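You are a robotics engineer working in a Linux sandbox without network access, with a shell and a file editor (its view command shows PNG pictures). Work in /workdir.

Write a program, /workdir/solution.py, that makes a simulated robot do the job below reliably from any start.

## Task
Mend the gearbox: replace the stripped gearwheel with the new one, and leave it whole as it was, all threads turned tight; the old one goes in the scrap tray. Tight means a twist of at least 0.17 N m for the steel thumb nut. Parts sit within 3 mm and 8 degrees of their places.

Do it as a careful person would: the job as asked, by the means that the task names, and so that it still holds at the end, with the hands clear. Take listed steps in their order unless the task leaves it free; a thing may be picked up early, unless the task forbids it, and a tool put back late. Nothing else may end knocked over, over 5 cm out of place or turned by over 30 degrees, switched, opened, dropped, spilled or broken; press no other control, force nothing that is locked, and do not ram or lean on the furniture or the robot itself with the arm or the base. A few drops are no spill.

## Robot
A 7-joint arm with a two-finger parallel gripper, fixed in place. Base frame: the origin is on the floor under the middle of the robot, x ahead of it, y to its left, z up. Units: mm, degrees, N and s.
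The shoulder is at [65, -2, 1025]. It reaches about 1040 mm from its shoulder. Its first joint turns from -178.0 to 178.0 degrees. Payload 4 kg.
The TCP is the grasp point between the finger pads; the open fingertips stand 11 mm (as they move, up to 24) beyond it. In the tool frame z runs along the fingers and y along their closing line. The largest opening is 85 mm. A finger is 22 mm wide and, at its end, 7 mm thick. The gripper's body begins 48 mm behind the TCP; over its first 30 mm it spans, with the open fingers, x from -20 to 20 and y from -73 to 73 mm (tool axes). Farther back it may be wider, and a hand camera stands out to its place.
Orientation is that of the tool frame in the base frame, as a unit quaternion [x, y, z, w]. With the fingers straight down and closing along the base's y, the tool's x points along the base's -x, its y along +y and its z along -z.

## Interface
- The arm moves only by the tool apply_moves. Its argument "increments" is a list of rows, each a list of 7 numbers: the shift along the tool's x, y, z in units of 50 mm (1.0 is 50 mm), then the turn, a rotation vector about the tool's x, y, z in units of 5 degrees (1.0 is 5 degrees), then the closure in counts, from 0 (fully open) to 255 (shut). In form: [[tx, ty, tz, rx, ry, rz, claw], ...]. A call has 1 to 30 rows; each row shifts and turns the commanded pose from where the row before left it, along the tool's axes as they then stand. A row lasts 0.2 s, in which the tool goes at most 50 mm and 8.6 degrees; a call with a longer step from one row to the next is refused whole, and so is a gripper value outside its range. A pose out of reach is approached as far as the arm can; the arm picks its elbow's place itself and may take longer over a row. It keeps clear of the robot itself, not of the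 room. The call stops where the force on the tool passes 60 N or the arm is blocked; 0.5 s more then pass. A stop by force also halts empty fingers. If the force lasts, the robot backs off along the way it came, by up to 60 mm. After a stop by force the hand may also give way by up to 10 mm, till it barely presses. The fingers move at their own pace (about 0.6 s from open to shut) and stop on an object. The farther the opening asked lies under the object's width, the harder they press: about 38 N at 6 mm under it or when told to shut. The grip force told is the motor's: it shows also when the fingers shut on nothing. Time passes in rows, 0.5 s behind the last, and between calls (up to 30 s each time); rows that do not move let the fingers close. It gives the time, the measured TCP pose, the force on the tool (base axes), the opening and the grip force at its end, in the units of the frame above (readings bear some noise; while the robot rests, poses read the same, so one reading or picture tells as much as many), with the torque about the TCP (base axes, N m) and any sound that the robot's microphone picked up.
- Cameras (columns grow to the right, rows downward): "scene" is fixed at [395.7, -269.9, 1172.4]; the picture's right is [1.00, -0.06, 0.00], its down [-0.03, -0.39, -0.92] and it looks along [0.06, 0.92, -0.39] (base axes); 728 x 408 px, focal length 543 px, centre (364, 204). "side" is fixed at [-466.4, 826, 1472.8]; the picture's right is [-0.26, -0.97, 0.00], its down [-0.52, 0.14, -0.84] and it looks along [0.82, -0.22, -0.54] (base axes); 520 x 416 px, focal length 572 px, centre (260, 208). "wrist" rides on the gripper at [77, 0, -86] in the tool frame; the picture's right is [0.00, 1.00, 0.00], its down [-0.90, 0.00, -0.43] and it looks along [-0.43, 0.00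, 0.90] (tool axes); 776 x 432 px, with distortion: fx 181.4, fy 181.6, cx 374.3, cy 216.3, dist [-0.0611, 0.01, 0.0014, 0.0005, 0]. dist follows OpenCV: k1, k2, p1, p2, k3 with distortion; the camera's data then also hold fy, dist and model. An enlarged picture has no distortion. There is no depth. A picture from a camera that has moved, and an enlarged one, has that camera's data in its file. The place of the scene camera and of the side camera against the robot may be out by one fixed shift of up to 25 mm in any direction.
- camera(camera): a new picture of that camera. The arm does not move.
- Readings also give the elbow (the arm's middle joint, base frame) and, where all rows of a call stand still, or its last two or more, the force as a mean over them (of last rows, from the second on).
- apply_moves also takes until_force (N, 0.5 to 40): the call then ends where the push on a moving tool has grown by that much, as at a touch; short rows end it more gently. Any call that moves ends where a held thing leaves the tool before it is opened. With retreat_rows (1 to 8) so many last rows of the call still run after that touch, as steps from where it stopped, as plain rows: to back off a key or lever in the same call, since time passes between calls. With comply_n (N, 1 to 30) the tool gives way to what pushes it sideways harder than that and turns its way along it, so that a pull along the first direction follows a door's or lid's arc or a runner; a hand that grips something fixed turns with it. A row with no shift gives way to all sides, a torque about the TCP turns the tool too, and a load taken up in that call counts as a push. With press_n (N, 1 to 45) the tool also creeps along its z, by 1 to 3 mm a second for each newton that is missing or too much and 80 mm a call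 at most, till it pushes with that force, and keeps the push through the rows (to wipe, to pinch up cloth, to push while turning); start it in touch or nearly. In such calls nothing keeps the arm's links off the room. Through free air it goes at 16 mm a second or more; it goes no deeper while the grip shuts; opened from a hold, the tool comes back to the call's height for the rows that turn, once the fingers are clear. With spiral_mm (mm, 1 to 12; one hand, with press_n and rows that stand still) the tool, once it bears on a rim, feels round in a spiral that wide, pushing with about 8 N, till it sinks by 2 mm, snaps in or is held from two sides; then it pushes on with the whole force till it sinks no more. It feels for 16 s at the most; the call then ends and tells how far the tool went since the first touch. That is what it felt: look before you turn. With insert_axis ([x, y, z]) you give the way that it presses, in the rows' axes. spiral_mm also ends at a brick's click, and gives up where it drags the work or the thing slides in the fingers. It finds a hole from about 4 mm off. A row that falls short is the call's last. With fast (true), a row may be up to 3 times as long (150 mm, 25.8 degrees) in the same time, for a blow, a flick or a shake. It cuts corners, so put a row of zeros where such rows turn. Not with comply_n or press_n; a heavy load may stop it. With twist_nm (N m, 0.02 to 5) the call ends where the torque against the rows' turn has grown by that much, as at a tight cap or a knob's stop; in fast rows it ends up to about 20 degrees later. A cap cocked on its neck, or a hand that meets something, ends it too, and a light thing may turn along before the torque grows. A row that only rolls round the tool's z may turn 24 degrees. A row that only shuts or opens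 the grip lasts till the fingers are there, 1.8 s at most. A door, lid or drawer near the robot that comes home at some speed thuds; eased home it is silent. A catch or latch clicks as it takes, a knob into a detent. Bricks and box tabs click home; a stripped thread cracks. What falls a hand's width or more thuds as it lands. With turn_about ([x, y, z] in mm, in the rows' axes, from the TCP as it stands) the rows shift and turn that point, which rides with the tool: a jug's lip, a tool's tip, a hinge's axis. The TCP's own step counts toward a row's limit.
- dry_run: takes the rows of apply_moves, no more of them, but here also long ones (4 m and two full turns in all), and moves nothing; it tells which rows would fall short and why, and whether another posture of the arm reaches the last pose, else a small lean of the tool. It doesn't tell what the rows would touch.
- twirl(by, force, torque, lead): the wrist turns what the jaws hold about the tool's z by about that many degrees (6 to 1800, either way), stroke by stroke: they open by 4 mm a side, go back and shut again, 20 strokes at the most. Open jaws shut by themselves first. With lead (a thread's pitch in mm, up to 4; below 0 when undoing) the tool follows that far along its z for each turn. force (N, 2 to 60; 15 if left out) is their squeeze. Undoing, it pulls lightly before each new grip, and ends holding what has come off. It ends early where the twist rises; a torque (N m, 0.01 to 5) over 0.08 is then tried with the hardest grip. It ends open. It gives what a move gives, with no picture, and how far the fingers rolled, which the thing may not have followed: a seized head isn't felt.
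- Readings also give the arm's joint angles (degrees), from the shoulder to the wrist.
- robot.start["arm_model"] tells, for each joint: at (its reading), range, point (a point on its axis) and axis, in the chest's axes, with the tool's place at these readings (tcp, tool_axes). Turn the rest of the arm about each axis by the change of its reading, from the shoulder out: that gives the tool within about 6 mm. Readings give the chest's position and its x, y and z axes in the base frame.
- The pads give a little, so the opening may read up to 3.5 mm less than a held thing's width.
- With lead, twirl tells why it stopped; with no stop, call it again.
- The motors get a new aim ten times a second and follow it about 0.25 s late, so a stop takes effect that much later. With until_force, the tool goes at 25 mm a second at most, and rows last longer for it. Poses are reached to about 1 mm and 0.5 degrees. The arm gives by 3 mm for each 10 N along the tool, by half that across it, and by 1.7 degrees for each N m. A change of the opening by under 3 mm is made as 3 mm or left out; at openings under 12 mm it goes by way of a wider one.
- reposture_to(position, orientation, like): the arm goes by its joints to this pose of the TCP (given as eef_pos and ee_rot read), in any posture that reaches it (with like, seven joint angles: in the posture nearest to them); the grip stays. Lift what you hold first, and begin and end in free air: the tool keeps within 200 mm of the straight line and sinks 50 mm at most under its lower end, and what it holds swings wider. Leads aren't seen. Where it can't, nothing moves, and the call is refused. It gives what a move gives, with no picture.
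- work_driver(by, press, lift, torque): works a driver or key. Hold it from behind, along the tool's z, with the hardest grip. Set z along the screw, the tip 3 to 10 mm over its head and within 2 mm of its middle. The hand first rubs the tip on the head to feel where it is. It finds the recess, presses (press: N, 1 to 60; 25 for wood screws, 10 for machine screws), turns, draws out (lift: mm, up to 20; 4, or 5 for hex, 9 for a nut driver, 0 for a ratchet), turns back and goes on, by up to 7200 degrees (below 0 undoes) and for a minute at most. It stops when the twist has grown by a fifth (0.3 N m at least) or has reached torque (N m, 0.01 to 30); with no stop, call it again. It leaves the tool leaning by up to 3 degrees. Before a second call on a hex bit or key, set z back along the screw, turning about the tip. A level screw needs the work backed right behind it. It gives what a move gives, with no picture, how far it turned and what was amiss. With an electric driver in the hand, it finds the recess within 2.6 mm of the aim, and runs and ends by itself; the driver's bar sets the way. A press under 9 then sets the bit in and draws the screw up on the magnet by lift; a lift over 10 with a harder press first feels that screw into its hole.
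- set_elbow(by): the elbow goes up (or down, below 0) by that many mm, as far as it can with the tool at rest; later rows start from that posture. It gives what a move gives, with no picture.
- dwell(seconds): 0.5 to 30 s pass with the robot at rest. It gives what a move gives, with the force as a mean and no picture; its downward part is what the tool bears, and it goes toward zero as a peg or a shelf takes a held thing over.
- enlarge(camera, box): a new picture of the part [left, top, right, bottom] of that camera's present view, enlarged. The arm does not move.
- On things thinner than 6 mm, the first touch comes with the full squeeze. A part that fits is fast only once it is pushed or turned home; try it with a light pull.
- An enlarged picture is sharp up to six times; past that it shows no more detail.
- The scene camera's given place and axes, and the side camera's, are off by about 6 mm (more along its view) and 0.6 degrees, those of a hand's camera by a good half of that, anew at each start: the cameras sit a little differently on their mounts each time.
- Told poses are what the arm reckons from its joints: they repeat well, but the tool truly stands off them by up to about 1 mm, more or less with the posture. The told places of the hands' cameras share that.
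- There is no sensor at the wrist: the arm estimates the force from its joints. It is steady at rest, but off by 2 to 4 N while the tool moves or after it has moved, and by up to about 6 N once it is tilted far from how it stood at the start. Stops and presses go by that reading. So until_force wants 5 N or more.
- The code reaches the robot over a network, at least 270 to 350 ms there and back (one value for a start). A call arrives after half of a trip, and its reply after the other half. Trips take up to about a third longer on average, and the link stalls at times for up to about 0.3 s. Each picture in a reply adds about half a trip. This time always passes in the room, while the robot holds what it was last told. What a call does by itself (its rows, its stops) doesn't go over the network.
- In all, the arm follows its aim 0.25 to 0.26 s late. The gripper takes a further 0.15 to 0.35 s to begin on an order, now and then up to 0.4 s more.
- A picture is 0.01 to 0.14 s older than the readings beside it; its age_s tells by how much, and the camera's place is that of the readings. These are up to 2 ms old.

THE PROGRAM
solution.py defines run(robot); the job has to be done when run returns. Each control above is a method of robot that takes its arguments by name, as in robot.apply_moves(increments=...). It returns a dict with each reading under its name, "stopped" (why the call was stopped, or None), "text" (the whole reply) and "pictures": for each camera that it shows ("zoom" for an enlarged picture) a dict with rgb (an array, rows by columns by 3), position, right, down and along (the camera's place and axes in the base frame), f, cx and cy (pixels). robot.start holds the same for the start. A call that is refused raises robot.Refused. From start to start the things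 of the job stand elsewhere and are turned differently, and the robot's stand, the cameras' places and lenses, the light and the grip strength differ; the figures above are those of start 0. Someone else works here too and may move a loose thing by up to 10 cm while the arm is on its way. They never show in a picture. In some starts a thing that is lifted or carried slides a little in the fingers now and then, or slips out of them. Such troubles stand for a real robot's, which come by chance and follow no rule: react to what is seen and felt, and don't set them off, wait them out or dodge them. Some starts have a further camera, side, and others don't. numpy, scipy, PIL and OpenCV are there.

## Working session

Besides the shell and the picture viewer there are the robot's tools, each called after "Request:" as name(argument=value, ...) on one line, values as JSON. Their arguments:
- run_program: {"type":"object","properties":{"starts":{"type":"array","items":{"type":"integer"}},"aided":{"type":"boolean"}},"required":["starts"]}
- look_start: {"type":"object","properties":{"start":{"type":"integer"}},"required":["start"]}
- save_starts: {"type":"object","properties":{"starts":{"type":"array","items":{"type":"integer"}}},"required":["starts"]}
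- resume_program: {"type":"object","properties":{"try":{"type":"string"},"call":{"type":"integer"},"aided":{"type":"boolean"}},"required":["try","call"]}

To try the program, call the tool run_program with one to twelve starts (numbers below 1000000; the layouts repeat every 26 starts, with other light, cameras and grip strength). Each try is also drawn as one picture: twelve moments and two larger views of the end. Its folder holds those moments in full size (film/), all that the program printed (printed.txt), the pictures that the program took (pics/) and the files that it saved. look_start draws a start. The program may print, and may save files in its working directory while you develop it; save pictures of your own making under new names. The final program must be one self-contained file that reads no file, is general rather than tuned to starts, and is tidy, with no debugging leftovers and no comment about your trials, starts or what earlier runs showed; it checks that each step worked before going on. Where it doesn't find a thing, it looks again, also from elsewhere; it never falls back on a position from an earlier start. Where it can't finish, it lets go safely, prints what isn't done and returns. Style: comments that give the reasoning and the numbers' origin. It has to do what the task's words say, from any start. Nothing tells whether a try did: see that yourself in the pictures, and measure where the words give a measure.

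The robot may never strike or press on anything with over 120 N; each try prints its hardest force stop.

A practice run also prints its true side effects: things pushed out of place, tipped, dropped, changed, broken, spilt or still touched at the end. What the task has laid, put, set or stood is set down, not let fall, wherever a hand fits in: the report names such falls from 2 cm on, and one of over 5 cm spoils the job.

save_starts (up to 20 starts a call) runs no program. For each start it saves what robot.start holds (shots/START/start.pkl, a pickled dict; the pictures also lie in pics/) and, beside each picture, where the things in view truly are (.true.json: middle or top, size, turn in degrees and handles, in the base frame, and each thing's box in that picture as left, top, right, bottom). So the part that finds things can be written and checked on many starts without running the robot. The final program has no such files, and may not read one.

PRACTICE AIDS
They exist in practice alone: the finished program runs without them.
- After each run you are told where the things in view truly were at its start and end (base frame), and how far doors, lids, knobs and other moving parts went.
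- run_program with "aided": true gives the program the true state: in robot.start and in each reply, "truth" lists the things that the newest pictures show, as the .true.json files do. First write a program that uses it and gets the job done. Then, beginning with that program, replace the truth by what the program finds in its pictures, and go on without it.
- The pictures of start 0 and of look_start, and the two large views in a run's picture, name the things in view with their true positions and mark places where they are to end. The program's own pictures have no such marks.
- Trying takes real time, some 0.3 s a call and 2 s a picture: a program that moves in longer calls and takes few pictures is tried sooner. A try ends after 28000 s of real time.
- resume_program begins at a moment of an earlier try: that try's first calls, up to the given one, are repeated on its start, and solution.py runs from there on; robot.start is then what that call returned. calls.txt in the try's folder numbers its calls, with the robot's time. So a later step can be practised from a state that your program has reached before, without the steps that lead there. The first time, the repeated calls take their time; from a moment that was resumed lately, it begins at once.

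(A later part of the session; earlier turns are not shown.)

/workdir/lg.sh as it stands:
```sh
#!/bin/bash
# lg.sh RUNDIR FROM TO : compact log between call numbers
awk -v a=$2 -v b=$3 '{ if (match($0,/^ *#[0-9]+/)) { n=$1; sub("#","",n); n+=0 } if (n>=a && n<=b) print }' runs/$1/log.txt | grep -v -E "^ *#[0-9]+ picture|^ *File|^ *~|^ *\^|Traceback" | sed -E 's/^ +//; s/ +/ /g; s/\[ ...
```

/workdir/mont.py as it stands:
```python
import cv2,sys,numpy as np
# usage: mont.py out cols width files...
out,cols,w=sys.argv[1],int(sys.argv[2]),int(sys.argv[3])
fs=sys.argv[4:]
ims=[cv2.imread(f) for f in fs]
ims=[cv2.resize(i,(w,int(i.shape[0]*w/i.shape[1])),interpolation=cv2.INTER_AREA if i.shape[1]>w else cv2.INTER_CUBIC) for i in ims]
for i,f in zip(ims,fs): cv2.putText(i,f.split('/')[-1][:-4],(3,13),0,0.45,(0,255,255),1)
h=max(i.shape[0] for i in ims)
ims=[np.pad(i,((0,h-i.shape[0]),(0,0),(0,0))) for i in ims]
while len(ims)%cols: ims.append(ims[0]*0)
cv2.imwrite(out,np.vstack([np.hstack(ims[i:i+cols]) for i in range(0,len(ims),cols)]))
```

Request:
run_program(starts=[0,5,6,15,19,22,9,3], aided=true)

```text
start 0: the program ran to its end; ended at 1262 s after 542 calls; force stops 0; side effects: none; picture: runs/012_start0/film.png
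truly, at the start (base frame, mm): drive pinion middle [499.0, 502.0, 778.0], turned -45.0 degrees; gearwheel middle [631.0, 233.0, 750.0], turned -46.0 degrees; output gear middle [559.0, 442.0, 778.0], turned -45.0 degrees; gear bridge middle [529.0, 472.0, 790.0], turned -45.0 degrees; crank wheel middle [499.0, 502.0, 812.0], turned -45.0 degrees; steel thumb nut middle [462.0, 540.0, 796.0], turned -45.0 degrees; steel thumb nut middle [596.0, 405.0, 796.0], turned -45.0 degrees; stripped gearwheel middle [530.0, 474.0, 762.0], turned -45.0 degrees; scrap top [347.0, 672.0, 744.0], turned -24.0 degrees; scrap tray middle [347.0, 672.0, 754.0], turned -24.0 degrees; roller cheek middle [125.0, 748.0, 750.0], turned -32.0 degrees
truly, at the end (base frame, mm): drive pinion middle [499.0, 502.0, 778.0], turned -44.0 degrees; gearwheel middle [529.0, 472.0, 762.0], turned -45.0 degrees; shaft spacer middle [529.0, 472.0, 778.0], turned -45.0 degrees; output gear middle [559.0, 442.0, 778.0], turned -45.0 degrees; gear bridge middle [530.0, 472.0, 790.0], turned -45.0 degrees; crank wheel middle [499.0, 502.0, 812.0], turned -41.0 degrees; steel thumb nut middle [462.0, 539.0, 796.0], turned -144.0 degrees; steel thumb nut middle [596.0, 405.0, 796.0], turned 28.0 degrees; stripped gearwheel middle [344.0, 664.0, 754.0], turned -45.0 degrees; scrap top [347.0, 672.0, 744.0], turned -24.0 degrees; gearbox base middle [529.0, 472.0, 769.0], turned -45.0 degrees; gearbox leaflet middle [695.0, 758.0, 873.0], turned -63.0 degrees; scrap tray middle [347.0, 672.0, 754.0], turned -24.0 degrees
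thumb nut at the crank end: the fingers stand 16 mm apart, not 23; trying again

start 5: the program ran to its end; ended at 776 s after 322 calls; force stops 0; side effects: gb bridge is still touched; picture: runs/012_start5/film.png
truly, at the start (base frame, mm): drive pinion middle [499.0, 432.0, 778.0], turned -45.0 degrees; gearwheel middle [528.0, 226.0, 750.0], turned -155.0 degrees; output gear middle [559.0, 372.0, 778.0], turned -45.0 degrees; gear bridge middle [529.0, 402.0, 790.0], turned -45.0 degrees; crank wheel middle [499.0, 432.0, 812.0], turned -45.0 degrees; steel thumb nut middle [462.0, 469.0, 796.0], turned -45.0 degrees; steel thumb nut middle [596.0, 334.0, 796.0], turned -45.0 degrees; stripped gearwheel middle [530.0, 403.0, 762.0], turned -45.0 degrees; scrap top [312.0, 564.0, 744.0], turned -23.0 degrees; gearbox base middle [529.0, 402.0, 769.0], turned -45.0 degrees
truly, at the end (base frame, mm): drive pinion middle [499.0, 432.0, 778.0], turned -44.0 degrees; gearwheel middle [529.0, 401.0, 762.0], turned -48.0 degrees; shaft spacer middle [558.0, 372.0, 757.0], turned -45.0 degrees; shaft spacer middle [529.0, 401.0, 778.0], turned -48.0 degrees; output gear middle [580.0, 354.0, 782.0], turned -133.0 degrees; gear bridge middle [530.0, 402.0, 818.0], turned -45.0 degrees; crank wheel middle [424.0, 355.0, 760.0], turned -43.0 degrees; steel thumb nut middle [413.0, 500.0, 747.0], turned -45.0 degrees; steel thumb nut middle [644.0, 287.0, 747.0], turned 165.0 degrees; stripped gearwheel middle [309.0, 558.0, 754.0], turned -45.0 degrees; scrap top [312.0, 564.0, 744.0], turned -23.0 degrees; gearbox base middle [529.0, 401.0, 769.0], turned -45.0 degrees; scrap tray middle [312.0, 564.0, 754.0], turned -23.0 degrees;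 gearbox leaflet middle [728.0, 694.0, 873.0], turned -54.0 degrees
output gear: the fingers stand 8 mm apart, not 16; trying again
bridge: something is in the way; trying again
^^^^^^^^^^
  File "solution.py", line 1332, in g
    try: r = fn(self, *a, **k)
             ~~^^^^^^^^^^^^^^^
  File "solution.py", line 1030, in free_spot
    raise Unfinished(f"there is no room on the bench for the {part.name}")
<run_path>.Unfinished: there is no room on the bench for the bridge

start 6: the program ran to its end; ended at 1394 s after 625 calls; force stops 0; side effects: none; picture: runs/012_start6/film.png
truly, at the start (base frame, mm): drive pinion middle [428.0, 502.0, 778.0], turned -45.0 degrees; gearwheel middle [534.0, 226.0, 750.0], turned 43.0 degrees; shaft spacer middle [458.0, 472.0, 778.0], turned -45.0 degrees; output gear middle [488.0, 442.0, 778.0], turned -45.0 degrees; gear bridge middle [458.0, 472.0, 790.0], turned -45.0 degrees; crank wheel middle [428.0, 502.0, 812.0], turned -45.0 degrees; steel thumb nut middle [391.0, 540.0, 796.0], turned -45.0 degrees; steel thumb nut middle [525.0, 405.0, 796.0], turned -45.0 degrees; stripped gearwheel middle [460.0, 474.0, 762.0], turned -45.0 degrees; scrap top [234.0, 743.0, 744.0], turned -46.0 degrees; gearbox base middle [458.0, 472.0, 769.0], turned -45.0 degrees
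truly, at the end (base frame, mm): drive pinion middle [426.0, 501.0, 778.0], turned -38.0 degrees; gearwheel middle [456.0, 472.0, 762.0], turned 132.0 degrees; shaft spacer middle [456.0, 471.0, 778.0], turned -49.0 degrees; output gear middle [486.0, 441.0, 778.0], turned -45.0 degrees; gear bridge middle [455.0, 471.0, 790.0], turned -45.0 degrees; crank wheel middle [426.0, 501.0, 812.0], turned -36.0 degrees; steel thumb nut middle [389.0, 539.0, 796.0], turned -50.0 degrees; steel thumb nut middle [523.0, 404.0, 796.0], turned 152.0 degrees; stripped gearwheel middle [233.0, 734.0, 754.0], turned -46.0 degrees; scrap top [234.0, 743.0, 744.0], turned -46.0 degrees; gearbox base middle [456.0, 471.0, 769.0], turned -45.0 degrees; gearbox leaflet middle [691.0, 645.0, 873.0], turned -60.0 degrees
spacer: it sticks; trying again
stripped gearwheel: there is nothing under it; trying again
output gear: it hangs askew in the fingers; trying again
bridge: the gearbox is not where it was; trying again
bridge: the gearbox is not where it was; trying again

start 15: the program ran to its end; ended at 693 s after 295 calls; force stops 0; side effects: gb bridge is still touched; picture: runs/012_start15/film.png
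truly, at the start (base frame, mm): drive pinion middle [428.0, 573.0, 778.0], turned -45.0 degrees; gearwheel middle [626.0, 370.0, 750.0], turned 140.0 degrees; shaft spacer middle [458.0, 543.0, 778.0], turned -45.0 degrees; output gear middle [488.0, 513.0, 778.0], turned -45.0 degrees; gear bridge middle [458.0, 543.0, 790.0], turned -45.0 degrees; crank wheel middle [428.0, 573.0, 812.0], turned -45.0 degrees; steel thumb nut middle [391.0, 610.0, 796.0], turned -45.0 degrees; steel thumb nut middle [525.0, 476.0, 796.0], turned -45.0 degrees; stripped gearwheel middle [460.0, 545.0, 762.0], turned -45.0 degrees; scrap top [245.0, 736.0, 744.0], turned -53.0 degrees
truly, at the end (base frame, mm): drive pinion middle [428.0, 573.0, 778.0], turned -45.0 degrees; gearwheel middle [458.0, 543.0, 762.0], turned 133.0 degrees; shaft spacer middle [458.0, 543.0, 778.0], turned -48.0 degrees; output gear middle [488.0, 513.0, 778.0], turned -45.0 degrees; gear bridge middle [457.0, 543.0, 823.0], turned -45.0 degrees; crank wheel middle [254.0, 499.0, 760.0], turned -45.0 degrees; steel thumb nut middle [343.0, 641.0, 747.0], turned -45.0 degrees; steel thumb nut middle [558.0, 426.0, 747.0], turned 105.0 degrees; stripped gearwheel middle [243.0, 727.0, 754.0], turned -45.0 degrees; scrap top [245.0, 736.0, 744.0], turned -53.0 degrees; gearbox base middle [458.0, 543.0, 769.0], turned -45.0 degrees; gearbox leaflet middle [672.0, 740.0, 873.0], turned -44.0 degrees; scrap tray middle [245.0, 736.0, 754.0], turned -53.0 degrees
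bridge: the gearbox is not where it was; trying again
^^^^^^^^^^
  File "solution.py", line 1332, in g
    try: r = fn(self, *a, **k)
             ~~^^^^^^^^^^^^^^^
  File "solution.py", line 1030, in free_spot
    raise Unfinished(f"there is no room on the bench for the {part.name}")
<run_path>.Unfinished: there is no room on the bench for the bridge

start 19: the program ran to its end; ended at 1018 s after 431 calls; force stops 0; side effects: none; picture: runs/012_start19/film.png
truly, at the start (base frame, mm): drive pinion middle [534.0, 467.0, 778.0], turned -45.0 degrees; gearwheel middle [751.0, 251.0, 750.0], turned 87.0 degrees; output gear middle [594.0, 407.0, 778.0], turned -45.0 degrees; gear bridge middle [564.0, 437.0, 790.0], turned -45.0 degrees; crank wheel middle [534.0, 467.0, 812.0], turned -45.0 degrees; steel thumb nut middle [497.0, 504.0, 796.0], turned -45.0 degrees; steel thumb nut middle [631.0, 370.0, 796.0], turned -45.0 degrees; stripped gearwheel middle [566.0, 439.0, 762.0], turned -45.0 degrees; scrap top [332.0, 560.0, 744.0], turned -14.0 degrees
truly, at the end (base frame, mm): drive pinion middle [534.0, 467.0, 778.0], turned -45.0 degrees; gearwheel middle [564.0, 437.0, 762.0], turned 135.0 degrees; shaft spacer middle [564.0, 437.0, 778.0], turned -66.0 degrees; output gear middle [594.0, 407.0, 778.0], turned -45.0 degrees; gear bridge middle [379.0, 388.0, 746.0], turned -45.0 degrees; crank wheel middle [458.0, 391.0, 760.0], turned -45.0 degrees; steel thumb nut middle [450.0, 551.0, 747.0], turned -134.0 degrees; steel thumb nut middle [680.0, 323.0, 747.0], turned 165.0 degrees; stripped gearwheel middle [330.0, 553.0, 754.0], turned -45.0 degrees; scrap top [332.0, 560.0, 744.0], turned -14.0 degrees; scrap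 tray middle [332.0, 560.0, 754.0], turned -14.0 degrees; gearbox base middle [564.0, 437.0, 769.0], turned -45.0 degrees; roller cheek middle [161.0, 713.0, 750.0], turned -32.0 degrees; gearbox leaflet middle [754.0, 633.0, 873.0], turned -65.0 degrees
bridge: the gearbox is not where it was; trying again
bridge: the gearbox is not where it was; trying again
bridge: the gearbox is not where it was; trying again
bridge: the gearbox is not where it was; trying again
bridge: the gearbox is not where it was; trying again
bridge: the gearbox is not where it was; trying again
bridge: the gearbox is not where it was; trying again
bridge: the gearbox is not where it was; trying again
^^^^^^^^^^^^^^^^^^^^^^
  File "solution.py", line 1332, in g
    try: r = fn(self, *a, **k)
             ~~^^^^^^^^^^^^^^^
  File "solution.py", line 1238, in shift
    raise Unfinished(f"the {part.name} could not be put in its place")
<run_path>.Unfinished: the bridge could not be put in its place

start 22: the program ran to its end; ended at 1144 s after 512 calls; force stops 0; side effects: none; picture: runs/012_start22/film.png
truly, at the start (base frame, mm): drive pinion middle [357.0, 502.0, 778.0], turned -45.0 degrees; gearwheel middle [634.0, 256.0, 750.0], turned 158.0 degrees; output gear middle [418.0, 442.0, 778.0], turned -45.0 degrees; gear bridge middle [387.0, 472.0, 790.0], turned -45.0 degrees; crank wheel middle [357.0, 502.0, 812.0], turned -45.0 degrees; steel thumb nut middle [320.0, 540.0, 796.0], turned -45.0 degrees; steel thumb nut middle [455.0, 405.0, 796.0], turned -45.0 degrees; stripped gearwheel middle [389.0, 474.0, 762.0], turned -45.0 degrees; scrap top [141.0, 611.0, 744.0], turned -20.0 degrees; scrap tray middle [141.0, 611.0, 754.0], turned -20.0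 degrees; gearbox base middle [387.0, 472.0, 769.0], turned -45.0 degrees
truly, at the end (base frame, mm): drive pinion middle [357.0, 501.0, 778.0], turned -46.0 degrees; gearwheel middle [387.0, 472.0, 762.0], turned 137.0 degrees; shaft spacer middle [387.0, 472.0, 778.0], turned -43.0 degrees; output gear middle [417.0, 442.0, 778.0], turned -44.0 degrees; gear bridge middle [386.0, 472.0, 790.0], turned -45.0 degrees; crank wheel middle [357.0, 501.0, 812.0], turned -44.0 degrees; steel thumb nut middle [320.0, 538.0, 796.0], turned -81.0 degrees; steel thumb nut middle [455.0, 405.0, 796.0], turned 120.0 degrees; stripped gearwheel middle [141.0, 603.0, 754.0], turned -45.0 degrees; scrap top [141.0, 611.0, 744.0], turned -20.0 degrees; gearbox base middle [387.0, 472.0, 769.0], turned -45.0 degrees; gearbox leaflet middle [523.0, 749.0, 873.0], turned -42.0 degrees; scrap tray middle [141.0, 611.0, 754.0], turned -20.0 degrees

start 9: the program ran to its end; ended at 1194 s after 536 calls; force stops 0; side effects: none; picture: runs/012_start9/film.png
truly, at the start (base frame, mm): drive pinion middle [428.0, 361.0, 778.0], turned -45.0 degrees; gearwheel middle [548.0, 158.0, 750.0], turned 89.0 degrees; output gear middle [488.0, 301.0, 778.0], turned -45.0 degrees; gear bridge middle [458.0, 331.0, 790.0], turned -45.0 degrees; crank wheel middle [428.0, 361.0, 812.0], turned -45.0 degrees; steel thumb nut middle [391.0, 398.0, 796.0], turned -45.0 degrees; steel thumb nut middle [525.0, 264.0, 796.0], turned -45.0 degrees; stripped gearwheel middle [460.0, 332.0, 762.0], turned -45.0 degrees; scrap top [271.0, 535.0, 744.0], turned -57.0 degrees; gearbox base middle [458.0, 331.0, 769.0], turned -45.0 degrees
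truly, at the end (base frame, mm): drive pinion middle [427.0, 361.0, 778.0], turned -45.0 degrees; gearwheel middle [457.0, 331.0, 762.0], turned 135.0 degrees; output gear middle [486.0, 300.0, 778.0], turned -46.0 degrees; gear bridge middle [457.0, 331.0, 790.0], turned -45.0 degrees; crank wheel middle [427.0, 361.0, 812.0], turned -51.0 degrees; steel thumb nut middle [391.0, 399.0, 796.0], turned -62.0 degrees; steel thumb nut middle [523.0, 263.0, 796.0], turned 125.0 degrees; stripped gearwheel middle [268.0, 528.0, 754.0], turned -45.0 degrees; scrap top [271.0, 535.0, 744.0], turned -57.0 degrees; gearbox base middle [457.0, 331.0, 769.0], turned -46.0 degrees; gearbox leaflet middle [645.0, 484.0, 873.0], turned -35.0 degrees; scrap tray middle [271.0, 535.0, 754.0], turned -57.0 degrees
bridge: it slipped out of the fingers; trying again

start 3: the program ran to its end; ended at 1359 s after 589 calls; force stops 0; side effects: none; picture: runs/012_start3/film.png
truly, at the start (base frame, mm): drive pinion middle [464.0, 538.0, 778.0], turned -45.0 degrees; gearwheel middle [581.0, 334.0, 750.0], turned -145.0 degrees; output gear middle [524.0, 478.0, 778.0], turned -45.0 degrees; gear bridge middle [494.0, 508.0, 790.0], turned -45.0 degrees; crank wheel middle [464.0, 538.0, 812.0], turned -45.0 degrees; steel thumb nut middle [426.0, 575.0, 796.0], turned -45.0 degrees; steel thumb nut middle [561.0, 441.0, 796.0], turned -45.0 degrees; stripped gearwheel middle [495.0, 509.0, 762.0], turned -45.0 degrees; scrap top [282.0, 659.0, 744.0], turned -61.0 degrees; scrap tray middle [282.0, 659.0, 754.0], turned -61.0 degrees; roller cheek middle [90.0, 783.0, 750.0], turned -32.0 degrees; gearbox base middle [494.0, 508.0, 769.0], turned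 -45.0 degrees
truly, at the end (base frame, mm): drive pinion middle [463.0, 537.0, 778.0], turned -46.0 degrees; gearwheel middle [493.0, 508.0, 762.0], turned -45.0 degrees; output gear middle [523.0, 478.0, 778.0], turned -45.0 degrees; gear bridge middle [493.0, 508.0, 790.0], turned -45.0 degrees; crank wheel middle [463.0, 537.0, 812.0], turned -52.0 degrees; steel thumb nut middle [426.0, 574.0, 796.0], turned -41.0 degrees; steel thumb nut middle [561.0, 441.0, 796.0], turned 66.0 degrees; stripped gearwheel middle [280.0, 652.0, 754.0], turned -45.0 degrees; scrap top [282.0, 659.0, 744.0], turned -61.0 degrees; gearbox base middle [493.0, 508.0, 769.0], turned -45.0 degrees; gearbox leaflet middle [690.0, 728.0, 873.0], turned -53.0 degrees; scrap tray middle [282.0, 659.0, 754.0], turned -61.0 degrees
stripped gearwheel: the arm did not get there (out of reach); trying again
stripped gearwheel: there is nothing under it; trying again
stripped gearwheel: the arm did not get there (out of reach); trying again
stripped gearwheel: there is nothing under it; trying again
```

```bash
cd /workdir; for s in 0 6 22 9 3; do echo == $s; grep PROBE runs/012_start$s/log.txt | cut -c1-420; done; for s in 0 5 6 15 19 22 9 3; do echo == $s; awk '{ if (match($0,/^ *#[0-9]+/)) n=$1; if ($1=="!!") print n, $0 }' runs/012_start$s/log.txt | sed -E 's/ +/ /g' | head -8; done
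```

```text
== 0
PROBE undo 0.5:-0.18 1.4:-0.35 2.4:-0.32 3.3:-0.33 4.6:-0.13 5.4:-0.18 6.5:-0.13 7.6:-0.13 8.4:-0.12 9.5:-0.27 10.4:-0.27 11.9:-0.16 12.6:-0.21 13.7:-0.17 14.5:-0.15 15.7:-0.15 box turned 0.0
PROBE undo 20.0:-0.07 23.9:0.0 27.7:-0.12 32.1:0.01 35.9:-0.04 39.9:0.04 box turned -0.1
PROBE do 36.3:0.05 32.2:-0.08 28.3:0.09 24.2:0.16 20.1:0.01 16.4:0.14 box turned 0.1
PROBE do 15.4:0.13 14.5:0.11 13.2:0.14 12.4:0.2 11.5:0.28 10.3:0.21 9.4:0.28 8.3:0.23 7.4:0.29 6.5:0.25 5.5:0.33 4.7:0.31 3.6:0.34 2.6:0.25 1.6:0.31 0.8:0.29 -0.2:0.37 -1.6:0.39 -2.5:0.43 -3.3:0.38 -4.3:0.38 -5.2:0.34 -6.5:0.41 -7.1:0.21 -8.3:0.23 -9.2:0.31 -10.4:0.32 -11.2:0.2 box turned -0.0
== 6
PROBE undo 0.5:-0.14 1.6:-0.09 2.9:-0.02 3.7:-0.04 4.8:0.02 5.7:0.05 7.0:0.07 7.8:-0.04 8.9:0.06 9.7:0.08 10.8:0.01 11.9:0.08 12.8:0.14 13.8:0.13 14.8:-0.06 15.9:0.13 box turned -0.1
PROBE undo 20.1:0.08 23.9:0.05 27.9:0.17 32.4:0.11 35.9:0.09 40.2:-0.03 box turned 0.1
PROBE do 36.1:0.09 32.2:0.11 28.3:0.14 24.5:0.1 20.3:0.08 16.5:0.13 box turned -0.1
PROBE do 15.2:0.18 14.3:0.31 13.4:0.19 12.4:0.15 11.6:0.22 10.8:0.27 9.6:0.42 8.6:0.41 7.7:0.22 6.4:0.31 5.7:0.31 4.7:0.13 3.6:0.28 2.8:0.29 1.7:0.29 0.6:0.39 -0.3:0.26 -1.5:0.42 -2.2:0.33 -3.1:0.38 -4.1:0.34 -5.3:0.29 -6.2:0.4 -7.3:0.4 -8.2:0.49 -9.2:0.44 -10.0:0.38 -11.6:0.31 box turned -0.1
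== 22
PROBE undo 0.1:-0.19 1.6:-0.16 2.3:-0.07 3.5:-0.18 4.4:-0.14 5.4:-0.13 6.3:-0.05 7.8:-0.07 8.6:-0.06 9.5:-0.07 10.6:-0.08 11.7:-0.04 12.5:-0.01 13.5:0.03 14.4:-0.01 15.7:0.0 box turned 0.2
PROBE undo 19.6:0.1 23.9:0.07 27.7:0.08 31.6:0.06 35.7:0.12 39.5:0.1 box turned -0.0
PROBE do 35.9:0.18 31.8:0.16 27.8:0.2 23.9:0.11 19.7:0.15 15.6:0.28 box turned -0.0
PROBE do 14.9:0.3 14.0:0.29 13.0:0.36 12.0:0.34 11.1:0.32 10.1:0.29 9.1:0.38 8.1:0.39 7.1:0.41 6.2:0.4 5.4:0.39 4.3:0.39 3.1:0.42 2.2:0.29 1.4:0.3 0.1:0.42 -0.9:0.44 -1.7:0.41 -2.6:0.43 -3.7:0.42 -4.6:0.47 -5.6:0.42 -6.5:0.43 -7.7:0.44 -8.5:0.49 -9.8:0.5 -10.4:0.3 -11.5:0.49 box turned -0.1
== 9
PROBE undo 0.9:-0.19 1.8:-0.17 2.9:0.02 4.0:0.08 5.0:-0.12 6.2:-0.03 7.1:0.04 8.0:-0.01 9.0:-0.09 10.0:-0.14 11.0:-0.18 12.1:-0.08 13.0:-0.11 14.1:-0.05 15.2:-0.05 16.1:0.01 box turned 0.1
PROBE undo 20.1:-0.08 24.0:-0.12 28.2:0.06 32.2:-0.17 36.1:-0.07 40.2:0.03 box turned -0.2
PROBE do 36.0:0.03 32.3:0.04 28.2:-0.14 24.1:0.02 20.2:0.09 16.2:-0.12 box turned 0.2
PROBE do 15.2:-0.07 14.2:-0.02 13.2:0.04 12.2:-0.09 11.3:-0.13 10.2:-0.12 9.2:-0.01 8.2:0.08 7.2:0.09 6.2:0.07 5.3:0.03 4.2:-0.17 3.3:-0.04 2.3:0.01 1.5:0.15 0.6:-0.02 -0.5:0.2 -1.4:-0.01 -2.4:0.24 -3.3:0.15 -4.3:0.28 -5.6:0.26 -6.3:0.15 -7.6:0.08 -8.4:0.03 -9.4:0.18 -10.2:0.18 -11.2:0.26 box turned 0.1
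== 3
PROBE undo 0.7:-0.38 1.6:-0.39 2.5:-0.26 3.6:-0.21 4.7:-0.17 5.7:-0.38 6.7:-0.21 7.6:-0.2 8.7:-0.25 9.7:-0.44 10.7:-0.29 11.8:-0.24 12.8:-0.2 13.8:-0.12 14.9:-0.12 15.8:-0.39 box turned -0.1
PROBE undo 19.9:-0.14 24.0:-0.19 27.8:-0.22 31.7:-0.31 35.8:-0.2 39.6:-0.07 box turned 0.1
PROBE do 36.2:-0.22 32.2:-0.13 28.0:-0.1 24.2:-0.27 20.2:-0.19 15.9:-0.04 box turned -0.1
PROBE do 15.0:-0.1 13.9:-0.14 13.0:0.05 12.1:-0.18 11.0:-0.13 10.1:-0.18 9.3:-0.06 8.2:-0.12 7.3:-0.15 6.2:-0.04 5.4:-0.09 4.3:0.01 3.5:0.01 2.2:0.0 1.2:-0.04 0.5:-0.03 -0.8:0.01 -1.6:0.02 -2.6:-0.11 -3.5:-0.07 -4.6:0.11 -5.7:0.1 -6.6:0.1 -7.4:0.13 -8.6:0.1 -9.6:0.15 -10.4:0.14 -11.6:0.17 box turned -0.0
== 0
#386 !! Mishap the fingers stand 16 mm apart, not 23
== 5
#254 !! Mishap the fingers stand 8 mm apart, not 16
#322 !! Mishap something is in the way
#322 !! Unfinished there is no room on the bench for the bridge
== 6
#193 !! Mishap it sticks
#243 !! Mishap there is nothing under it
#295 !! Mishap it hangs askew in the fingers
#367 !! Mishap the gearbox is not where it was
#384 !! Mishap the gearbox is not where it was
== 15
#295 !! Mishap the gearbox is not where it was
#295 !! Unfinished there is no room on the bench for the bridge
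== 19
#308 !! Mishap the gearbox is not where it was
#325 !! Mishap the gearbox is not where it was
#342 !! Mishap the gearbox is not where it was
#359 !! Mishap the gearbox is not where it was
#376 !! Mishap the gearbox is not where it was
#393 !! Mishap the gearbox is not where it was
#410 !! Mishap the gearbox is not where it was
#427 !! Mishap the gearbox is not where it was
== 22
== 9
#310 !! Mishap it slipped out of the fingers
== 3
#233 !! Mishap the arm did not get there (out of reach)
#234 !! Mishap the arm did not get there (out of reach)
#250 !! Mishap there is nothing under it
#254 !! Mishap there is nothing under it
#269 !! Mishap the arm did not get there (out of reach)
#270 !! Mishap the arm did not get there (out of reach)
#286 !! Mishap there is nothing under it
```

```bash
cd /workdir; ./lg.sh 012_start0 378 396 200; echo; ./lg.sh 012_start5 236 275 200
```

```text
#378 t936.9 n2 d[ 0.08 0.01 -24.11] r-0.0 pos [595.3, 405.1, 840.1] F [-0.8, -1.5, -0.1] Tz -0.01 w 35.1 0.0 j7 19.7 
#379 t939.3 n8 d[1.24 0.32 0.1 ] r-63.9 pos [595.4, 406.4, 839.7] F [0.4, 0.1, 0.0] Tz -0.03 w 35.1 0.1 j7 80.5 
> sight_gearbox 
TRUE gearwheel (529.0, 472.0, 762.0) -45.0 0 [752.0, 773.0]
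TRUE steel thumb nut (596.0, 405.0, 796.0) 30.0 0 [789.0, 803.0]
= search 0.83 n1313 t0.0 box[ 0.26 0.11 -0.08] y-0.0 
= refine 0.84 n1312 t0.0 box[ 0.26 0.11 -0.07] y-0.0 
< sight_gearbox 0.32906746691965255
> sight_on_shaft thumb nut at the output end 
= search 0.91 n199 t0.0 box[94.16 -0.02 50.29] y15.1 
< sight_on_shaft True
> shift thumb nut at the crank end mount seated 
> find thumb nut at the crank end 
#382 t946.7 n22 d[ 3.98 -156.38 -0.81] r180.1 pos [413.9, 571.6, 839.3] F [-0.4, -0.1, -0.2] Tz -0.01 w 35.1 0.0 j7 -109.3 
> sight_loose thumb nut at the crank end t0.0 box[-150.88 -10.64 -0.16] y120.5 12 
= search 0.87 n205 t0.0 box[-150.81 -10.66 -0.16] y122.0 
< sight_loose True
> pick thumb nut at the crank end 
> grasp_pose thumb nut at the crank end 
< grasp_pose t180.0 box[-150.81 -10.66 26.84] y-13.0
#384 t948.8 n2 d[ 0.02 -0.09 -0.34] r13.0 pos [413.0, 572.9, 839.9] F [-0.2, -0.5, 0.4] Tz 0.09 w 35.1 0.1 j7 -121.4 
#385 t952.6 n15 d[ 0.47 -0.11 73.29] r0.0 uf10 pos [413.8, 572.4, 766.8] F [-1.0, 0.7, 0.7] Tz 0.08 w 35.1 0.2 j7 -122.2 
#386 t954.1 n1 d[0. 0. 0.] r0.0 pos [413.9, 572.0, 766.3] F [-1.4, 1.2, 0.3] Tz 0.14 w 16.5 0.0 j7 -122.3 
!! Mishap the fingers stand 16 mm apart, not 23
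> recover 
#387 t955.6 n1 d[0. 0. 0.] r-0.0 pos [413.9, 572.0, 766.3] F [-1.6, 1.1, 0.4] Tz 0.13 w 28.4 0.0 j7 -122.3 
> find thumb nut at the crank end 
#388 t957.5 n5 d[ -0.13 -0.04 -73.83] r-0.0 pos [413.2, 571.6, 841.6] F [-1.3, -0.6, 0.0] Tz -0.07 w 28.4 0.1 j7 -121.5 
#389 t958.7 n2 d[ 0.23 -0.29 0.35] r-12.8 pos [414.0, 571.8, 839.9] F [-0.1, -0.5, 0.5] Tz 0.03 w 28.4 0.1 j7 -109.3 
> sight_loose thumb nut at the crank end t0.0 box[-150.81 -10.66 -0.16] y122.0 12 
TRUE steel thumb nut (335.0, 556.0, 747.0) -106.0 0 [740.0, 754.0]
= search 0.04 n204 t0.0 box[-166.04 -9.21 -0.16] y122.1 
< sight_loose False
> survey [500.9 444.51 740.25] 
#391 t962.5 n11 d[ 32.36 170.29 -159.79] r-90.0 pos [435.8, 381.6, 1000.4] F [-1.8, -0.3, 0.1] Tz -0.02 w 28.4 0.1 j7 -18.4 
> candidates thumb nut at the crank end 
= search 0.79 n205 t0.0 box[-195.45 -78.55 -0.16] y63.3 
= search 0.20 n205 t0.0 box[-181.46 83.49 -0.16] y63.3 
= search 0.35 n146 t0.0 box[-307.65 -48.53 -0.16] y51.2 
< candidates 1 items
#393 t967.6 n11 d[ -80.3 -163.18 159.83] r90.0 pos [334.3, 556.0, 840.5] F [-1.4, -0.7, -0.1] Tz -0.03 w 28.4 0.1 j7 -116.7 
> sight_loose thumb nut at the crank end t0.0 box[-195.45 -78.55 -0.16] y63.3 12 
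= search 0.87 n205 t0.0 box[-195.74 -78.48 -0.16] y59.2 
< sight_loose True
> pick thumb nut at the crank end 
> grasp_pose thumb nut at the crank end 
< grasp_pose t180.0 box[-195.74 -78.48 26.84] y14.2
#395 t969.7 n2 d[-0.13 -0.01 0.02] r-14.1 pos [334.2, 555.5, 840.5] F [-0.9, 0.2, -0.2] Tz 0.07 w 35.1 0.1 j7 -104.2 
#396 t973.7 n15 d[-0.01 -0.15 73.47] r-0.0 uf10 pos [334.2, 555.2, 766.8] F [-1.5, -0.1, 0.7] Tz 0.02 w 35.1 0.0 j7 -105.0 

TRUE gearwheel (529.0, 225.0, 751.0) -155.0 0 [740.0, 761.0]
= search 0.87 n471 t0.0 box[ 123.68 -124.83 -0.23] y-110.0 
#237 t605.6 n16 d[ -0.01 0.04 -76.3 ] r-0.0 uf12 pos [528.4, 225.2, 852.2] F [-1.0, 1.3, -0.5] Tz -0.01 w 28.5 41.9 j7 -14.3 
< grip [ 0.25 0.15 34.7 ] axis [ 0.08 0.1 -57.3 ] yaw 179.76
> mount new gearwheel 
#238 t609.4 n14 d[145.47 -35.68 0.55] r-109.8 pos [528.7, 400.2, 851.3] F [-1.9, 0.5, 1.7] Tz 0.12 w 28.5 41.3 j7 72.2 
> check_grip 
TRUE gearwheel (528.0, 401.0, 827.0) -45.0 0 [817.0, 838.0]
= refine 0.88 n471 t0.3 box[-0.01 -0.6 76.31] y-0.2 
= search 0.87 n469 t0.1 box[-0.19 -0.6 76.42] y-0.2 
< grip [-0.12 0.14 34.7 ] axis [ 0.08 0.1 -57.3 ] yaw 179.91
> sight_gearbox 
= search 0.86 n824 t0.0 box[-0.08 -0.11 0.23] y0.0 
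= refine 0.86 n825 t0.0 box[-0.08 -0.11 0.26] y0.0 
< sight_gearbox 0.5063583314252048
> sight_on_shaft drive pinion 
= search 0.97 n271 t0.0 box[-42.64 0.17 11.42] y-0.2 
< sight_on_shaft True
#242 t614.4 n5 d[ 0.27 0.03 21.84] r-0.3 uf10 pos [528.4, 400.2, 829.0] F [-1.3, 0.5, 0.2] Tz 0.48 w 28.5 41.7 j7 71.8 
#243 t621.3 n30 d[ 0.02 -0.05 44.45] r-0.0 uf6 pos [529.1, 400.9, 786.7] F [-1.4, 1.1, 5.8] Tz 0.37 w 28.5 41.9 j7 70.8 
#244 t622.4 n1 d[ 0. -0. 1.48] r-0.0 uf6 pos [529.1, 400.9, 786.7] F [-2.3, 0.1, 8.9] Tz 0.38 w 28.5 41.7 j7 70.9 
> release 
#245 t624.3 n1 d[-0. -0. 0.] r0.0 pos [529.0, 400.7, 786.7] F [-0.8, 1.2, 1.6] Tz 0.38 w 41.1 0.1 j7 70.9 
> find new gearwheel 
#246 t626.0 n4 d[ -0.1 0.06 -54.96] r-0.0 pos [529.0, 400.6, 837.9] F [-0.4, 2.1, 1.9] Tz 0.07 w 41.1 0.0 j7 72.5 
#247 t627.1 n1 d[-0.02 0.53 -0.62] r0.0 pos [529.4, 401.7, 838.6] F [0.4, 0.7, 1.6] Tz 0.08 w 41.1 0.1 j7 72.6 
> sight_gearbox 
TRUE gearwheel (528.0, 402.0, 762.0) -45.0 0 [752.0, 773.0]
= search 0.83 n1102 t0.0 box[-0.09 0.05 -0.19] y0.0 
= refine 0.83 n1104 t0.0 box[-0.09 0.05 -0.18] y0.0 
< sight_gearbox 0.3237932621014695
> sight_on_shaft new gearwheel 
= search 0.83 n548 t0.0 box[-0.16 -0.02 11.33] y0.2 
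< sight_on_shaft True
> shift output gear mount seated 
> find output gear 
#250 t633.2 n6 d[-167.81 -54.84 -0.09] r-0.0 pos [609.3, 243.4, 837.9] F [0.1, 1.6, 2.0] Tz 0.11 w 41.1 0.1 j7 87.6 
> sight_loose output gear t0.0 box[167.52 -54.41 -0.31] y0.0 12 
= search 0.89 n506 t0.0 box[167.48 -54.51 -0.31] y0.0 
< sight_loose True
> pick output gear 
> grasp_pose output gear 
< grasp_pose t180.0 box[167.48 -54.51 36.69] y-180.0
#252 t636.0 n1 d[ 0.11 -0. -0.57] r-0.0 pos [609.1, 243.6, 837.7] F [0.3, 1.1, 1.6] Tz 0.06 w 27.9 0.0 j7 87.4 
#253 t639.6 n13 d[-0.06 0.09 62.1 ] r0.0 uf10 pos [608.9, 243.7, 776.1] F [-0.5, 2.0, 2.4] Tz 0.22 w 27.9 0.1 j7 85.2 
#254 t641.1 n1 d[-0. 0. 0.] r0.0 pos [609.2, 243.8, 775.7] F [0.1, 0.7, 1.8] Tz 0.29 w 8.1 0.1 j7 85.2 
!! Mishap the fingers stand 8 mm apart, not 16
> recover 
#255 t642.6 n1 d[0. 0. 0.] r0.0 pos [609.2, 243.8, 775.7] F [0.0, 0.6, 1.8] Tz 0.28 w 20.1 0.1 j7 85.2 
> find output gear 
#256 t644.5 n5 d[ -0.05 0.11 -63.56] r-0.0 pos [609.3, 243.8, 839.7] F [-2.4, 1.1, 0.7] Tz 0.01 w 20.1 0.1 j7 87.5 
#257 t645.7 n1 d[-0.06 0.02 -0.03] r0.0 pos [609.3, 243.7, 839.5] F [-2.4, 1.0, 0.5] Tz 0.0 w 20.1 0.0 j7 87.5 
> sight_loose output gear t0.0 box[167.48 -54.51 -0.31] y0.0 12 
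TRUE output gear (552.0, 225.0, 756.0) -47.0 0 [740.0, 772.0]
= search 0.06 n506 t0.0 box[167.47 -57.93 -0.31] y6.4 
< sight_loose False
> survey [500.85 371.35 740.3 ] 
#259 t649.8 n11 d[ 69.54 -150.16 -160.73] r90.0 pos [437.0, 308.9, 1000.3] F [-2.1, 1.6, 0.8] Tz 0.0 w 20.1 0.0 j7 -6.8 
> candidates output gear 
= search 0.87 n507 t0.0 box[ 140.74 -108.55 -0.31] y44.0 
= search 0.26 n365 t0.0 box[-248.03 -79.77 -0.31] y58.8 
< candidates 1 items
#261 t654.5 n11 d[-68.33 108.66 160.58] r-90.1 pos [553.0, 224.9, 840.1] F [-1.7, -0.1, 2.0] Tz 0.05 w 20.1 0.1 j7 82.1 
> sight_loose output gear t0.0 box[ 140.74 -108.55 -0.31] y44.0 12 
= search 0.89 n506 t0.0 box[ 140.89 -108.59 -0.31] y43.1 
< sight_loose True
> pick output gear 
> grasp_pose output gear 
< grasp_pose t180.0 box[ 140.89 -108.59 36.69] y178.1
#263 t657.1 n1 d[-0.08 -0.33 0.09] r1.9 pos [552.7, 224.6, 839.4] F [-0.4, 0.0, 1.0] Tz 0.08 w 27.9 0.0 j7 80.4 
#264 t660.7 n13 d[ 0. -0.16 62.61] r0.0 uf10 pos [552.1, 224.3, 777.0] F [-1.6, 0.1, 4.4] Tz 0.08 w 27.9 0.0 j7 77.9 
#265 t662.4 n1 d[-0. 0. 0.] r0.0 pos [552.2, 224.3, 777.3] F [-1.5, 0.2, 4.6] Tz 0.1 w 15.9 27.6 j7 77.9 
= search 0.82 n275 t0.0 box[ 140.7 -108.17 -0.31] y43.3 
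#267 t667.3 n16 d[ 0.07 -0.03 -76.16] r-0.0 uf12 pos [552.7, 224.6, 853.9] F [-1.3, 1.0, -0.3] Tz 0.01 w 15.9 27.6 j7 80.9 
< grip [ 0.07 0.29 37.45] axis [ 0.04 -0.08 -57.3 ] yaw 134.82
> mount output gear 
#268 t669.9 n5 d[100.48 106.18 0.22] r-1.5 pos [560.4, 369.2, 854.4] F [-1.5, 1.2, 0.9] Tz 0.06 w 15.9 27.6 j7 77.3 
> check_grip 
TRUE output gear (560.0, 370.0, 833.0) -45.0 0 [817.0, 849.0]
= refine 0.82 n274 t0.3 box[44.47 -0.03 76.58] y44.6 
= search 0.87 n274 t0.6 box[44.37 -0.06 76.97] y44.5 
< grip [-0.07 0.2 37.45] axis [ 0.04 -0.08 -57.3 ] yaw 135.01
> sight_gearbox 
= search 0.83 n1465 t0.0 box[ 0.05 -0.02 -0.03] y-0.0 
= refine 0.83 n1461 t0.0 box[ 0.05 -0.02 -0. ] y-0.0 
< sight_gearbox 0.3073016015362794
> sight_on_shaft new gearwheel 
= search 0.81 n595 t0.0 box[-0.37 -0.02 11.87] y0.3 
< sight_on_shaft True
#272 t678.4 n6 d[ 0.6 0.11 25.77] r-0.2 uf10 pos [559.0, 370.8, 828.5] F [-1.8, 1.2, 1.3] Tz 0.28 w 15.9 27.7 j7 75.6 
#273 t683.8 n22 d[ 0.02 0.02 32.2 ] r-0.0 uf6 pos [559.0, 370.9, 799.9] F [-1.0, 2.4, 2.5] Tz 0.23 w 15.9 27.7 j7 74.9 stopped in row 22: force
> release 
#274 t685.4 n1 d[ 0. 0. -0.] r-0.0 pos [559.0, 370.9, 799.8] F [-1.0, 2.7, 1.7] Tz 0.22 w 27.9 0.0 j7 74.9 
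> find output gear 
#275 t686.9 n3 d[ -0.1 -0.02 -39.91] r0.0 pos [559.5, 370.8, 839.2] F [-0.6, 1.2, 2.7] Tz -0.03 w 27.9 0.1 j7 76.3 
```

```bash
cd /workdir && ./lg.sh 012_start5 276 322 190 | grep -v -E "^(> |< sight_(loose|on)|= refine)"
```

```text
#276 t688.0 n1 d[-0. 0.13 -0.18] r-0.3 pos [559.3, 371.3, 839.7] F [-1.0, 1.1, 2.7] Tz 0.05 w 27.9 0.1 j7 77.2 
= search 0.86 n1555 t0.0 box[-0.08 0.17 -0.29] y-0.0 
< sight_gearbox 0.19278368333476506
= search 0.87 n471 t0.0 box[42.46 0.04 21.9 ] y-0.5 
#279 t692.2 n4 d[ 37.11 -91.94 0.37] r0.0 pos [467.6, 331.3, 839.6] F [-0.4, 2.8, 1.6] Tz 0.08 w 27.9 0.2 j7 66.9 
= search 0.99 n108 t0.0 box[ 5.2 -91.94 -0.01] y-0.0 
< grasp_pose t180.0 box[ 5.2 -91.94 25.99] y180.0
#281 t694.2 n1 d[0.04 0.24 0.03] r0.1 pos [467.9, 332.6, 839.5] F [-1.4, 2.4, 2.1] Tz -0.01 w 27.9 0.1 j7 67.0 
#282 t698.1 n15 d[-0.16 -0.06 73.43] r0.0 uf10 pos [468.2, 332.0, 766.1] F [-0.8, 1.2, 2.1] Tz 0.02 w 27.9 0.0 j7 63.3 
#283 t700.2 n1 d[-0. 0. 0.] r0.0 pos [468.1, 332.0, 766.0] F [-0.8, 1.2, 2.0] Tz 0.03 w 15.9 43.0 j7 63.2 
TRUE shaft spacer (467.0, 333.0, 745.0) -45.0 0 [740.0, 751.0]
= search 0.90 n84 t0.0 box[ 4.94 -91.9 -0.01] y2.9 
#285 t705.7 n16 d[ 0.07 -0.03 -75.06] r0.0 uf12 pos [468.1, 332.2, 840.4] F [-0.5, 0.2, 1.4] Tz 0.15 w 15.9 42.5 j7 67.0 
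< grip [ 0.15 0.2 25.62] axis [ 0.06 -0.05 -57.3 ] yaw 177.11
#286 t707.5 n4 d[ 5.02 91.75 -0.26] r0.0 pos [528.7, 400.2, 840.7] F [-1.7, 0.2, 2.2] Tz 0.22 w 15.9 43.3 j7 73.0 
TRUE shaft spacer (528.0, 401.0, 820.0) -45.0 0 [815.0, 825.0]
= search 0.94 n83 t2.0 box[-0.24 -1.17 74.99] y3.0 
< grip [ 0.09 0.09 25.62] axis [ 0.06 -0.05 -57.3 ] yaw 177.11
= search 0.88 n1479 t0.0 box[-0.01 -0.18 0.55] y-0.0 
< sight_gearbox 0.5871269265834673
#289 t711.2 n5 d[-0.02 0.19 20.74] r0.0 uf10 pos [528.9, 400.1, 820.4] F [-1.7, 1.4, 2.2] Tz 0.17 w 15.9 42.6 j7 72.5 
#290 t715.8 n17 d[-0.03 0.02 25.05] r0.0 uf6 pos [529.1, 400.4, 798.6] F [-0.7, 0.8, 3.0] Tz 0.45 w 15.9 42.5 j7 72.0 stopped in row 17: force
#291 t717.3 n1 d[-0. -0. 0.] r0.0 pos [529.1, 400.4, 798.6] F [-0.8, 0.7, 2.7] Tz 0.45 w 27.6 0.1 j7 72.0 
#292 t718.8 n3 d[ 0.07 -0.03 -41.44] r-0.0 pos [529.1, 400.4, 840.0] F [-0.8, 0.1, 1.4] Tz -0.08 w 27.6 0.1 j7 73.3 
#293 t719.9 n1 d[ 0.15 0.04 -0.01] r0.0 pos [528.9, 400.1, 839.6] F [-0.8, 0.0, 1.7] Tz -0.07 w 27.6 0.1 j7 73.3 
TRUE drive pinion (499.0, 431.0, 778.0) -45.0 0 [752.0, 804.0]
= search 0.86 n1569 t0.0 box[ 0.04 0.04 -0.26] y-0.0 
< sight_gearbox 0.3220847698118972
= search 0.98 n101 t0.0 box[-1.12 -0.36 34.84] y3.1 
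< grasp_pose t180.0 box[-1.12 -0.36 60.84] y-176.9
#296 t723.1 n1 d[1.1 0.08 0.12] r-3.0 pos [527.7, 401.4, 839.4] F [-0.7, 0.6, 1.5] Tz 0.06 w 27.6 0.1 j7 75.7 
#297 t725.8 n8 d[-0.18 0.09 38.46] r-0.0 uf10 pos [528.6, 401.3, 800.8] F [0.3, -0.8, 1.8] Tz 0.28 w 27.6 0.0 j7 74.7 
#298 t728.0 n1 d[0. 0. 0.] r-0.0 pos [528.7, 401.3, 801.0] F [0.1, -0.8, 2.0] Tz 0.28 w 15.9 42.1 j7 74.7 
TRUE shaft spacer (529.0, 401.0, 778.0) -45.0 0 [773.0, 783.0]
= search 0.94 n68 t0.0 box[-1.53 0.05 34.84] y3.1 
#300 t731.4 n9 d[ 0.04 -0.01 -40.83] r0.0 uf12 pos [528.2, 401.8, 842.2] F [-1.1, -0.7, 0.9] Tz 0.04 w 15.9 42.9 j7 76.0 
< grip [ 0.54 0.2 26.09] axis [ 0.05 -0.06 -57.3 ] yaw 179.74
#301 t732.6 n1 d[-1.73 -0.11 0.1 ] r3.0 pos [529.7, 400.1, 842.5] F [-1.6, -0.8, 1.5] Tz 0.21 w 15.9 42.6 j7 73.3 
TRUE gearwheel (530.0, 401.0, 803.0) -48.0 3 [790.0, 816.0]
TRUE shaft spacer (530.0, 400.0, 819.0) -48.0 0 [814.0, 824.0]
TRUE output gear (580.0, 354.0, 782.0) -179.0 90 [750.0, 814.0]
= search 0.93 n85 t0.4 box[ 1.04 0.02 73.93] y0.3 
< grip [-0.19 0.11 28.2 ] axis [ 0.08 -0.06 -57.3 ] yaw 179.77
TRUE gearwheel (530.0, 401.0, 803.0) -48.0 4 [789.0, 817.0]
= search 0.50 n1515 t0.0 box[-0.01 -0.1 0.07] y0.1 
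TRUE drive pinion (499.0, 432.0, 778.0) -44.0 0 [752.0, 804.0]
TRUE gearwheel (529.0, 401.0, 762.0) -45.0 0 [752.0, 773.0]
TRUE output gear (580.0, 354.0, 782.0) -151.0 90 [750.0, 814.0]
= search 0.71 n1493 t0.0 box[-0.11 -0.12 0.35] y0.1 
< sight_gearbox 0.7160034631615632
#305 t738.9 n4 d[ 0.88 -0.04 19.12] r-0.0 uf10 pos [529.3, 400.2, 823.4] F [-1.7, -1.1, 1.9] Tz 0.21 w 15.9 42.9 j7 72.9 
#306 t743.5 n17 d[ 0.01 0.02 25.13] r-0.0 uf6 pos [528.6, 401.0, 801.0] F [-1.1, 1.3, 3.3] Tz 0.21 w 15.9 42.7 j7 72.3 stopped in row 17: force
#307 t745.1 n1 d[-0. -0. 0.] r-0.0 pos [528.7, 401.0, 801.0] F [-1.4, 0.8, 3.1] Tz 0.22 w 27.6 0.0 j7 72.3 
#308 t746.6 n3 d[ -0.1 -0.02 -39.18] r0.0 pos [529.1, 400.2, 840.4] F [-0.2, 1.2, 1.5] Tz -0.02 w 27.6 0.1 j7 73.6 
#309 t747.7 n1 d[0.19 0.14 0.06] r0.0 pos [529.1, 400.3, 840.0] F [-0.2, 1.3, 1.8] Tz -0.03 w 27.6 0.1 j7 73.6 
TRUE gearwheel (529.0, 401.0, 762.0) -48.0 0 [752.0, 773.0]
TRUE shaft spacer (558.0, 372.0, 757.0) -45.0 0 [752.0, 762.0]
TRUE shaft spacer (529.0, 401.0, 778.0) -48.0 0 [773.0, 783.0]
= search 0.62 n1586 t0.0 box[ 0.05 1.02 -0.08] y-0.1 
< sight_gearbox 1.2122764450800236
= search 0.99 n100 t0.0 box[-0.55 -1.08 33.97] y0.3 
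#312 t751.6 n7 d[ 89.65 -165.2 -0.08] r0.1 pos [348.4, 347.3, 840.7] F [0.4, 0.7, 1.8] Tz 0.08 w 27.6 0.0 j7 54.0 
= search 0.95 n545 t0.0 box[ -89.68 -166.37 -0.66] y179.9 
< grasp_pose t180.0 box[ -89.68 -166.37 23.54] y179.9
#314 t758.3 n1 d[-0.17 0.11 0.17] r0.1 pos [348.8, 347.5, 840.0] F [-0.3, 0.3, 1.3] Tz 0.1 w 49.5 0.0 j7 54.2 
#315 t762.5 n16 d[-0.14 -0.01 75.84] r0.0 uf10 pos [348.9, 347.3, 764.6] F [-1.8, 2.1, 2.2] Tz 0.24 w 49.5 0.1 j7 47.3 
#316 t764.6 n1 d[-0. 0. -0.] r0.0 pos [349.2, 347.3, 765.1] F [-1.9, 1.5, 2.4] Tz 0.25 w 38.1 42.2 j7 47.3 
= search 0.89 n465 t0.0 box[ -89.91 -166.15 -0.66] y179.9 
#318 t769.6 n16 d[ -0.07 0.03 -77.13] r0.0 uf12 pos [349.0, 347.0, 842.1] F [-0.7, 1.1, -0.6] Tz 0.02 w 38.1 42.1 j7 53.1 
< grip [ 0.23 0.17 25.33] axis [ -0.17 0.1 -57.3 ] yaw 0.1
#319 t771.9 n7 d[-89.86 166. 0.7 ] r-0.1 pos [529.4, 401.1, 841.0] F [-1.8, -0.1, 1.2] Tz 0.14 w 38.1 42.7 j7 74.0 
TRUE gear bridge (529.0, 402.0, 822.0) -45.0 0 [816.0, 828.0]
= search 0.88 n462 t0.1 box[-0.07 -0.11 75.35] y180.0 
< grip [ 0.03 0.41 25.33] axis [ -0.17 0.1 -57.3 ] yaw 0.13
= search 0.95 n206 t0.0 box[-0.02 -0.87 -0.43] y0.0 
< sight_gearbox 0.9225495194911579
#322 t775.8 n3 d[ 0.15 -1.04 14.68] r-0.0 uf10 pos [529.7, 400.9, 837.5] F [-1.6, 0.7, 2.2] Tz 0.06 w 38.1 41.9 j7 73.3 stopped in row 3: force
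!! Mishap something is in the way
!! Unfinished there is no room on the bench for the bridge
put(part)
try: r = fn(self, *a, **k)
arm.lower(shifted(home, (part.entry - part.seat[2, 3] + 3) * UP))
raise Mishap("something is in the way")
<run_path>.Mishap: something is in the way

During handling of the above exception, another exception occurred:

try: _run(_Robot(robot))
Repair(robot).run()
_job_run(self)
self.shift(part, self.mount, self.seated)
try: r = fn(self, *a, **k)
self.recover()
try: r = fn(self, *a, **k)
return self.park(part)
try: r = fn(self, *a, **k)
self.set_down(self.free_spot(part, self.grip))
try: r = fn(self, *a, **k)
raise Unfinished(f"there is no room on the bench for the {part.name}")
<run_path>.Unfinished: there is no room on the bench for the bridge
```

```bash
cd /workdir; python3 mont.py pics/m.png 2 620 runs/012_start5/v0299.jpg runs/012_start5/v0302.jpg runs/012_start5/v0303.jpg runs/012_start5/v0304.jpg; grep -E "^ *#(29[0-9]|30[0-5]) t" runs/012_start5/log.txt | grep -i -E "sound|thud|click|heard" | cut -c1-300; grep -h -i -o -E "(sound|heard|microphone)[^|]{0,80}" runs/012_*/log.txt | sort | uniq -c
```

```text
(no output)
```

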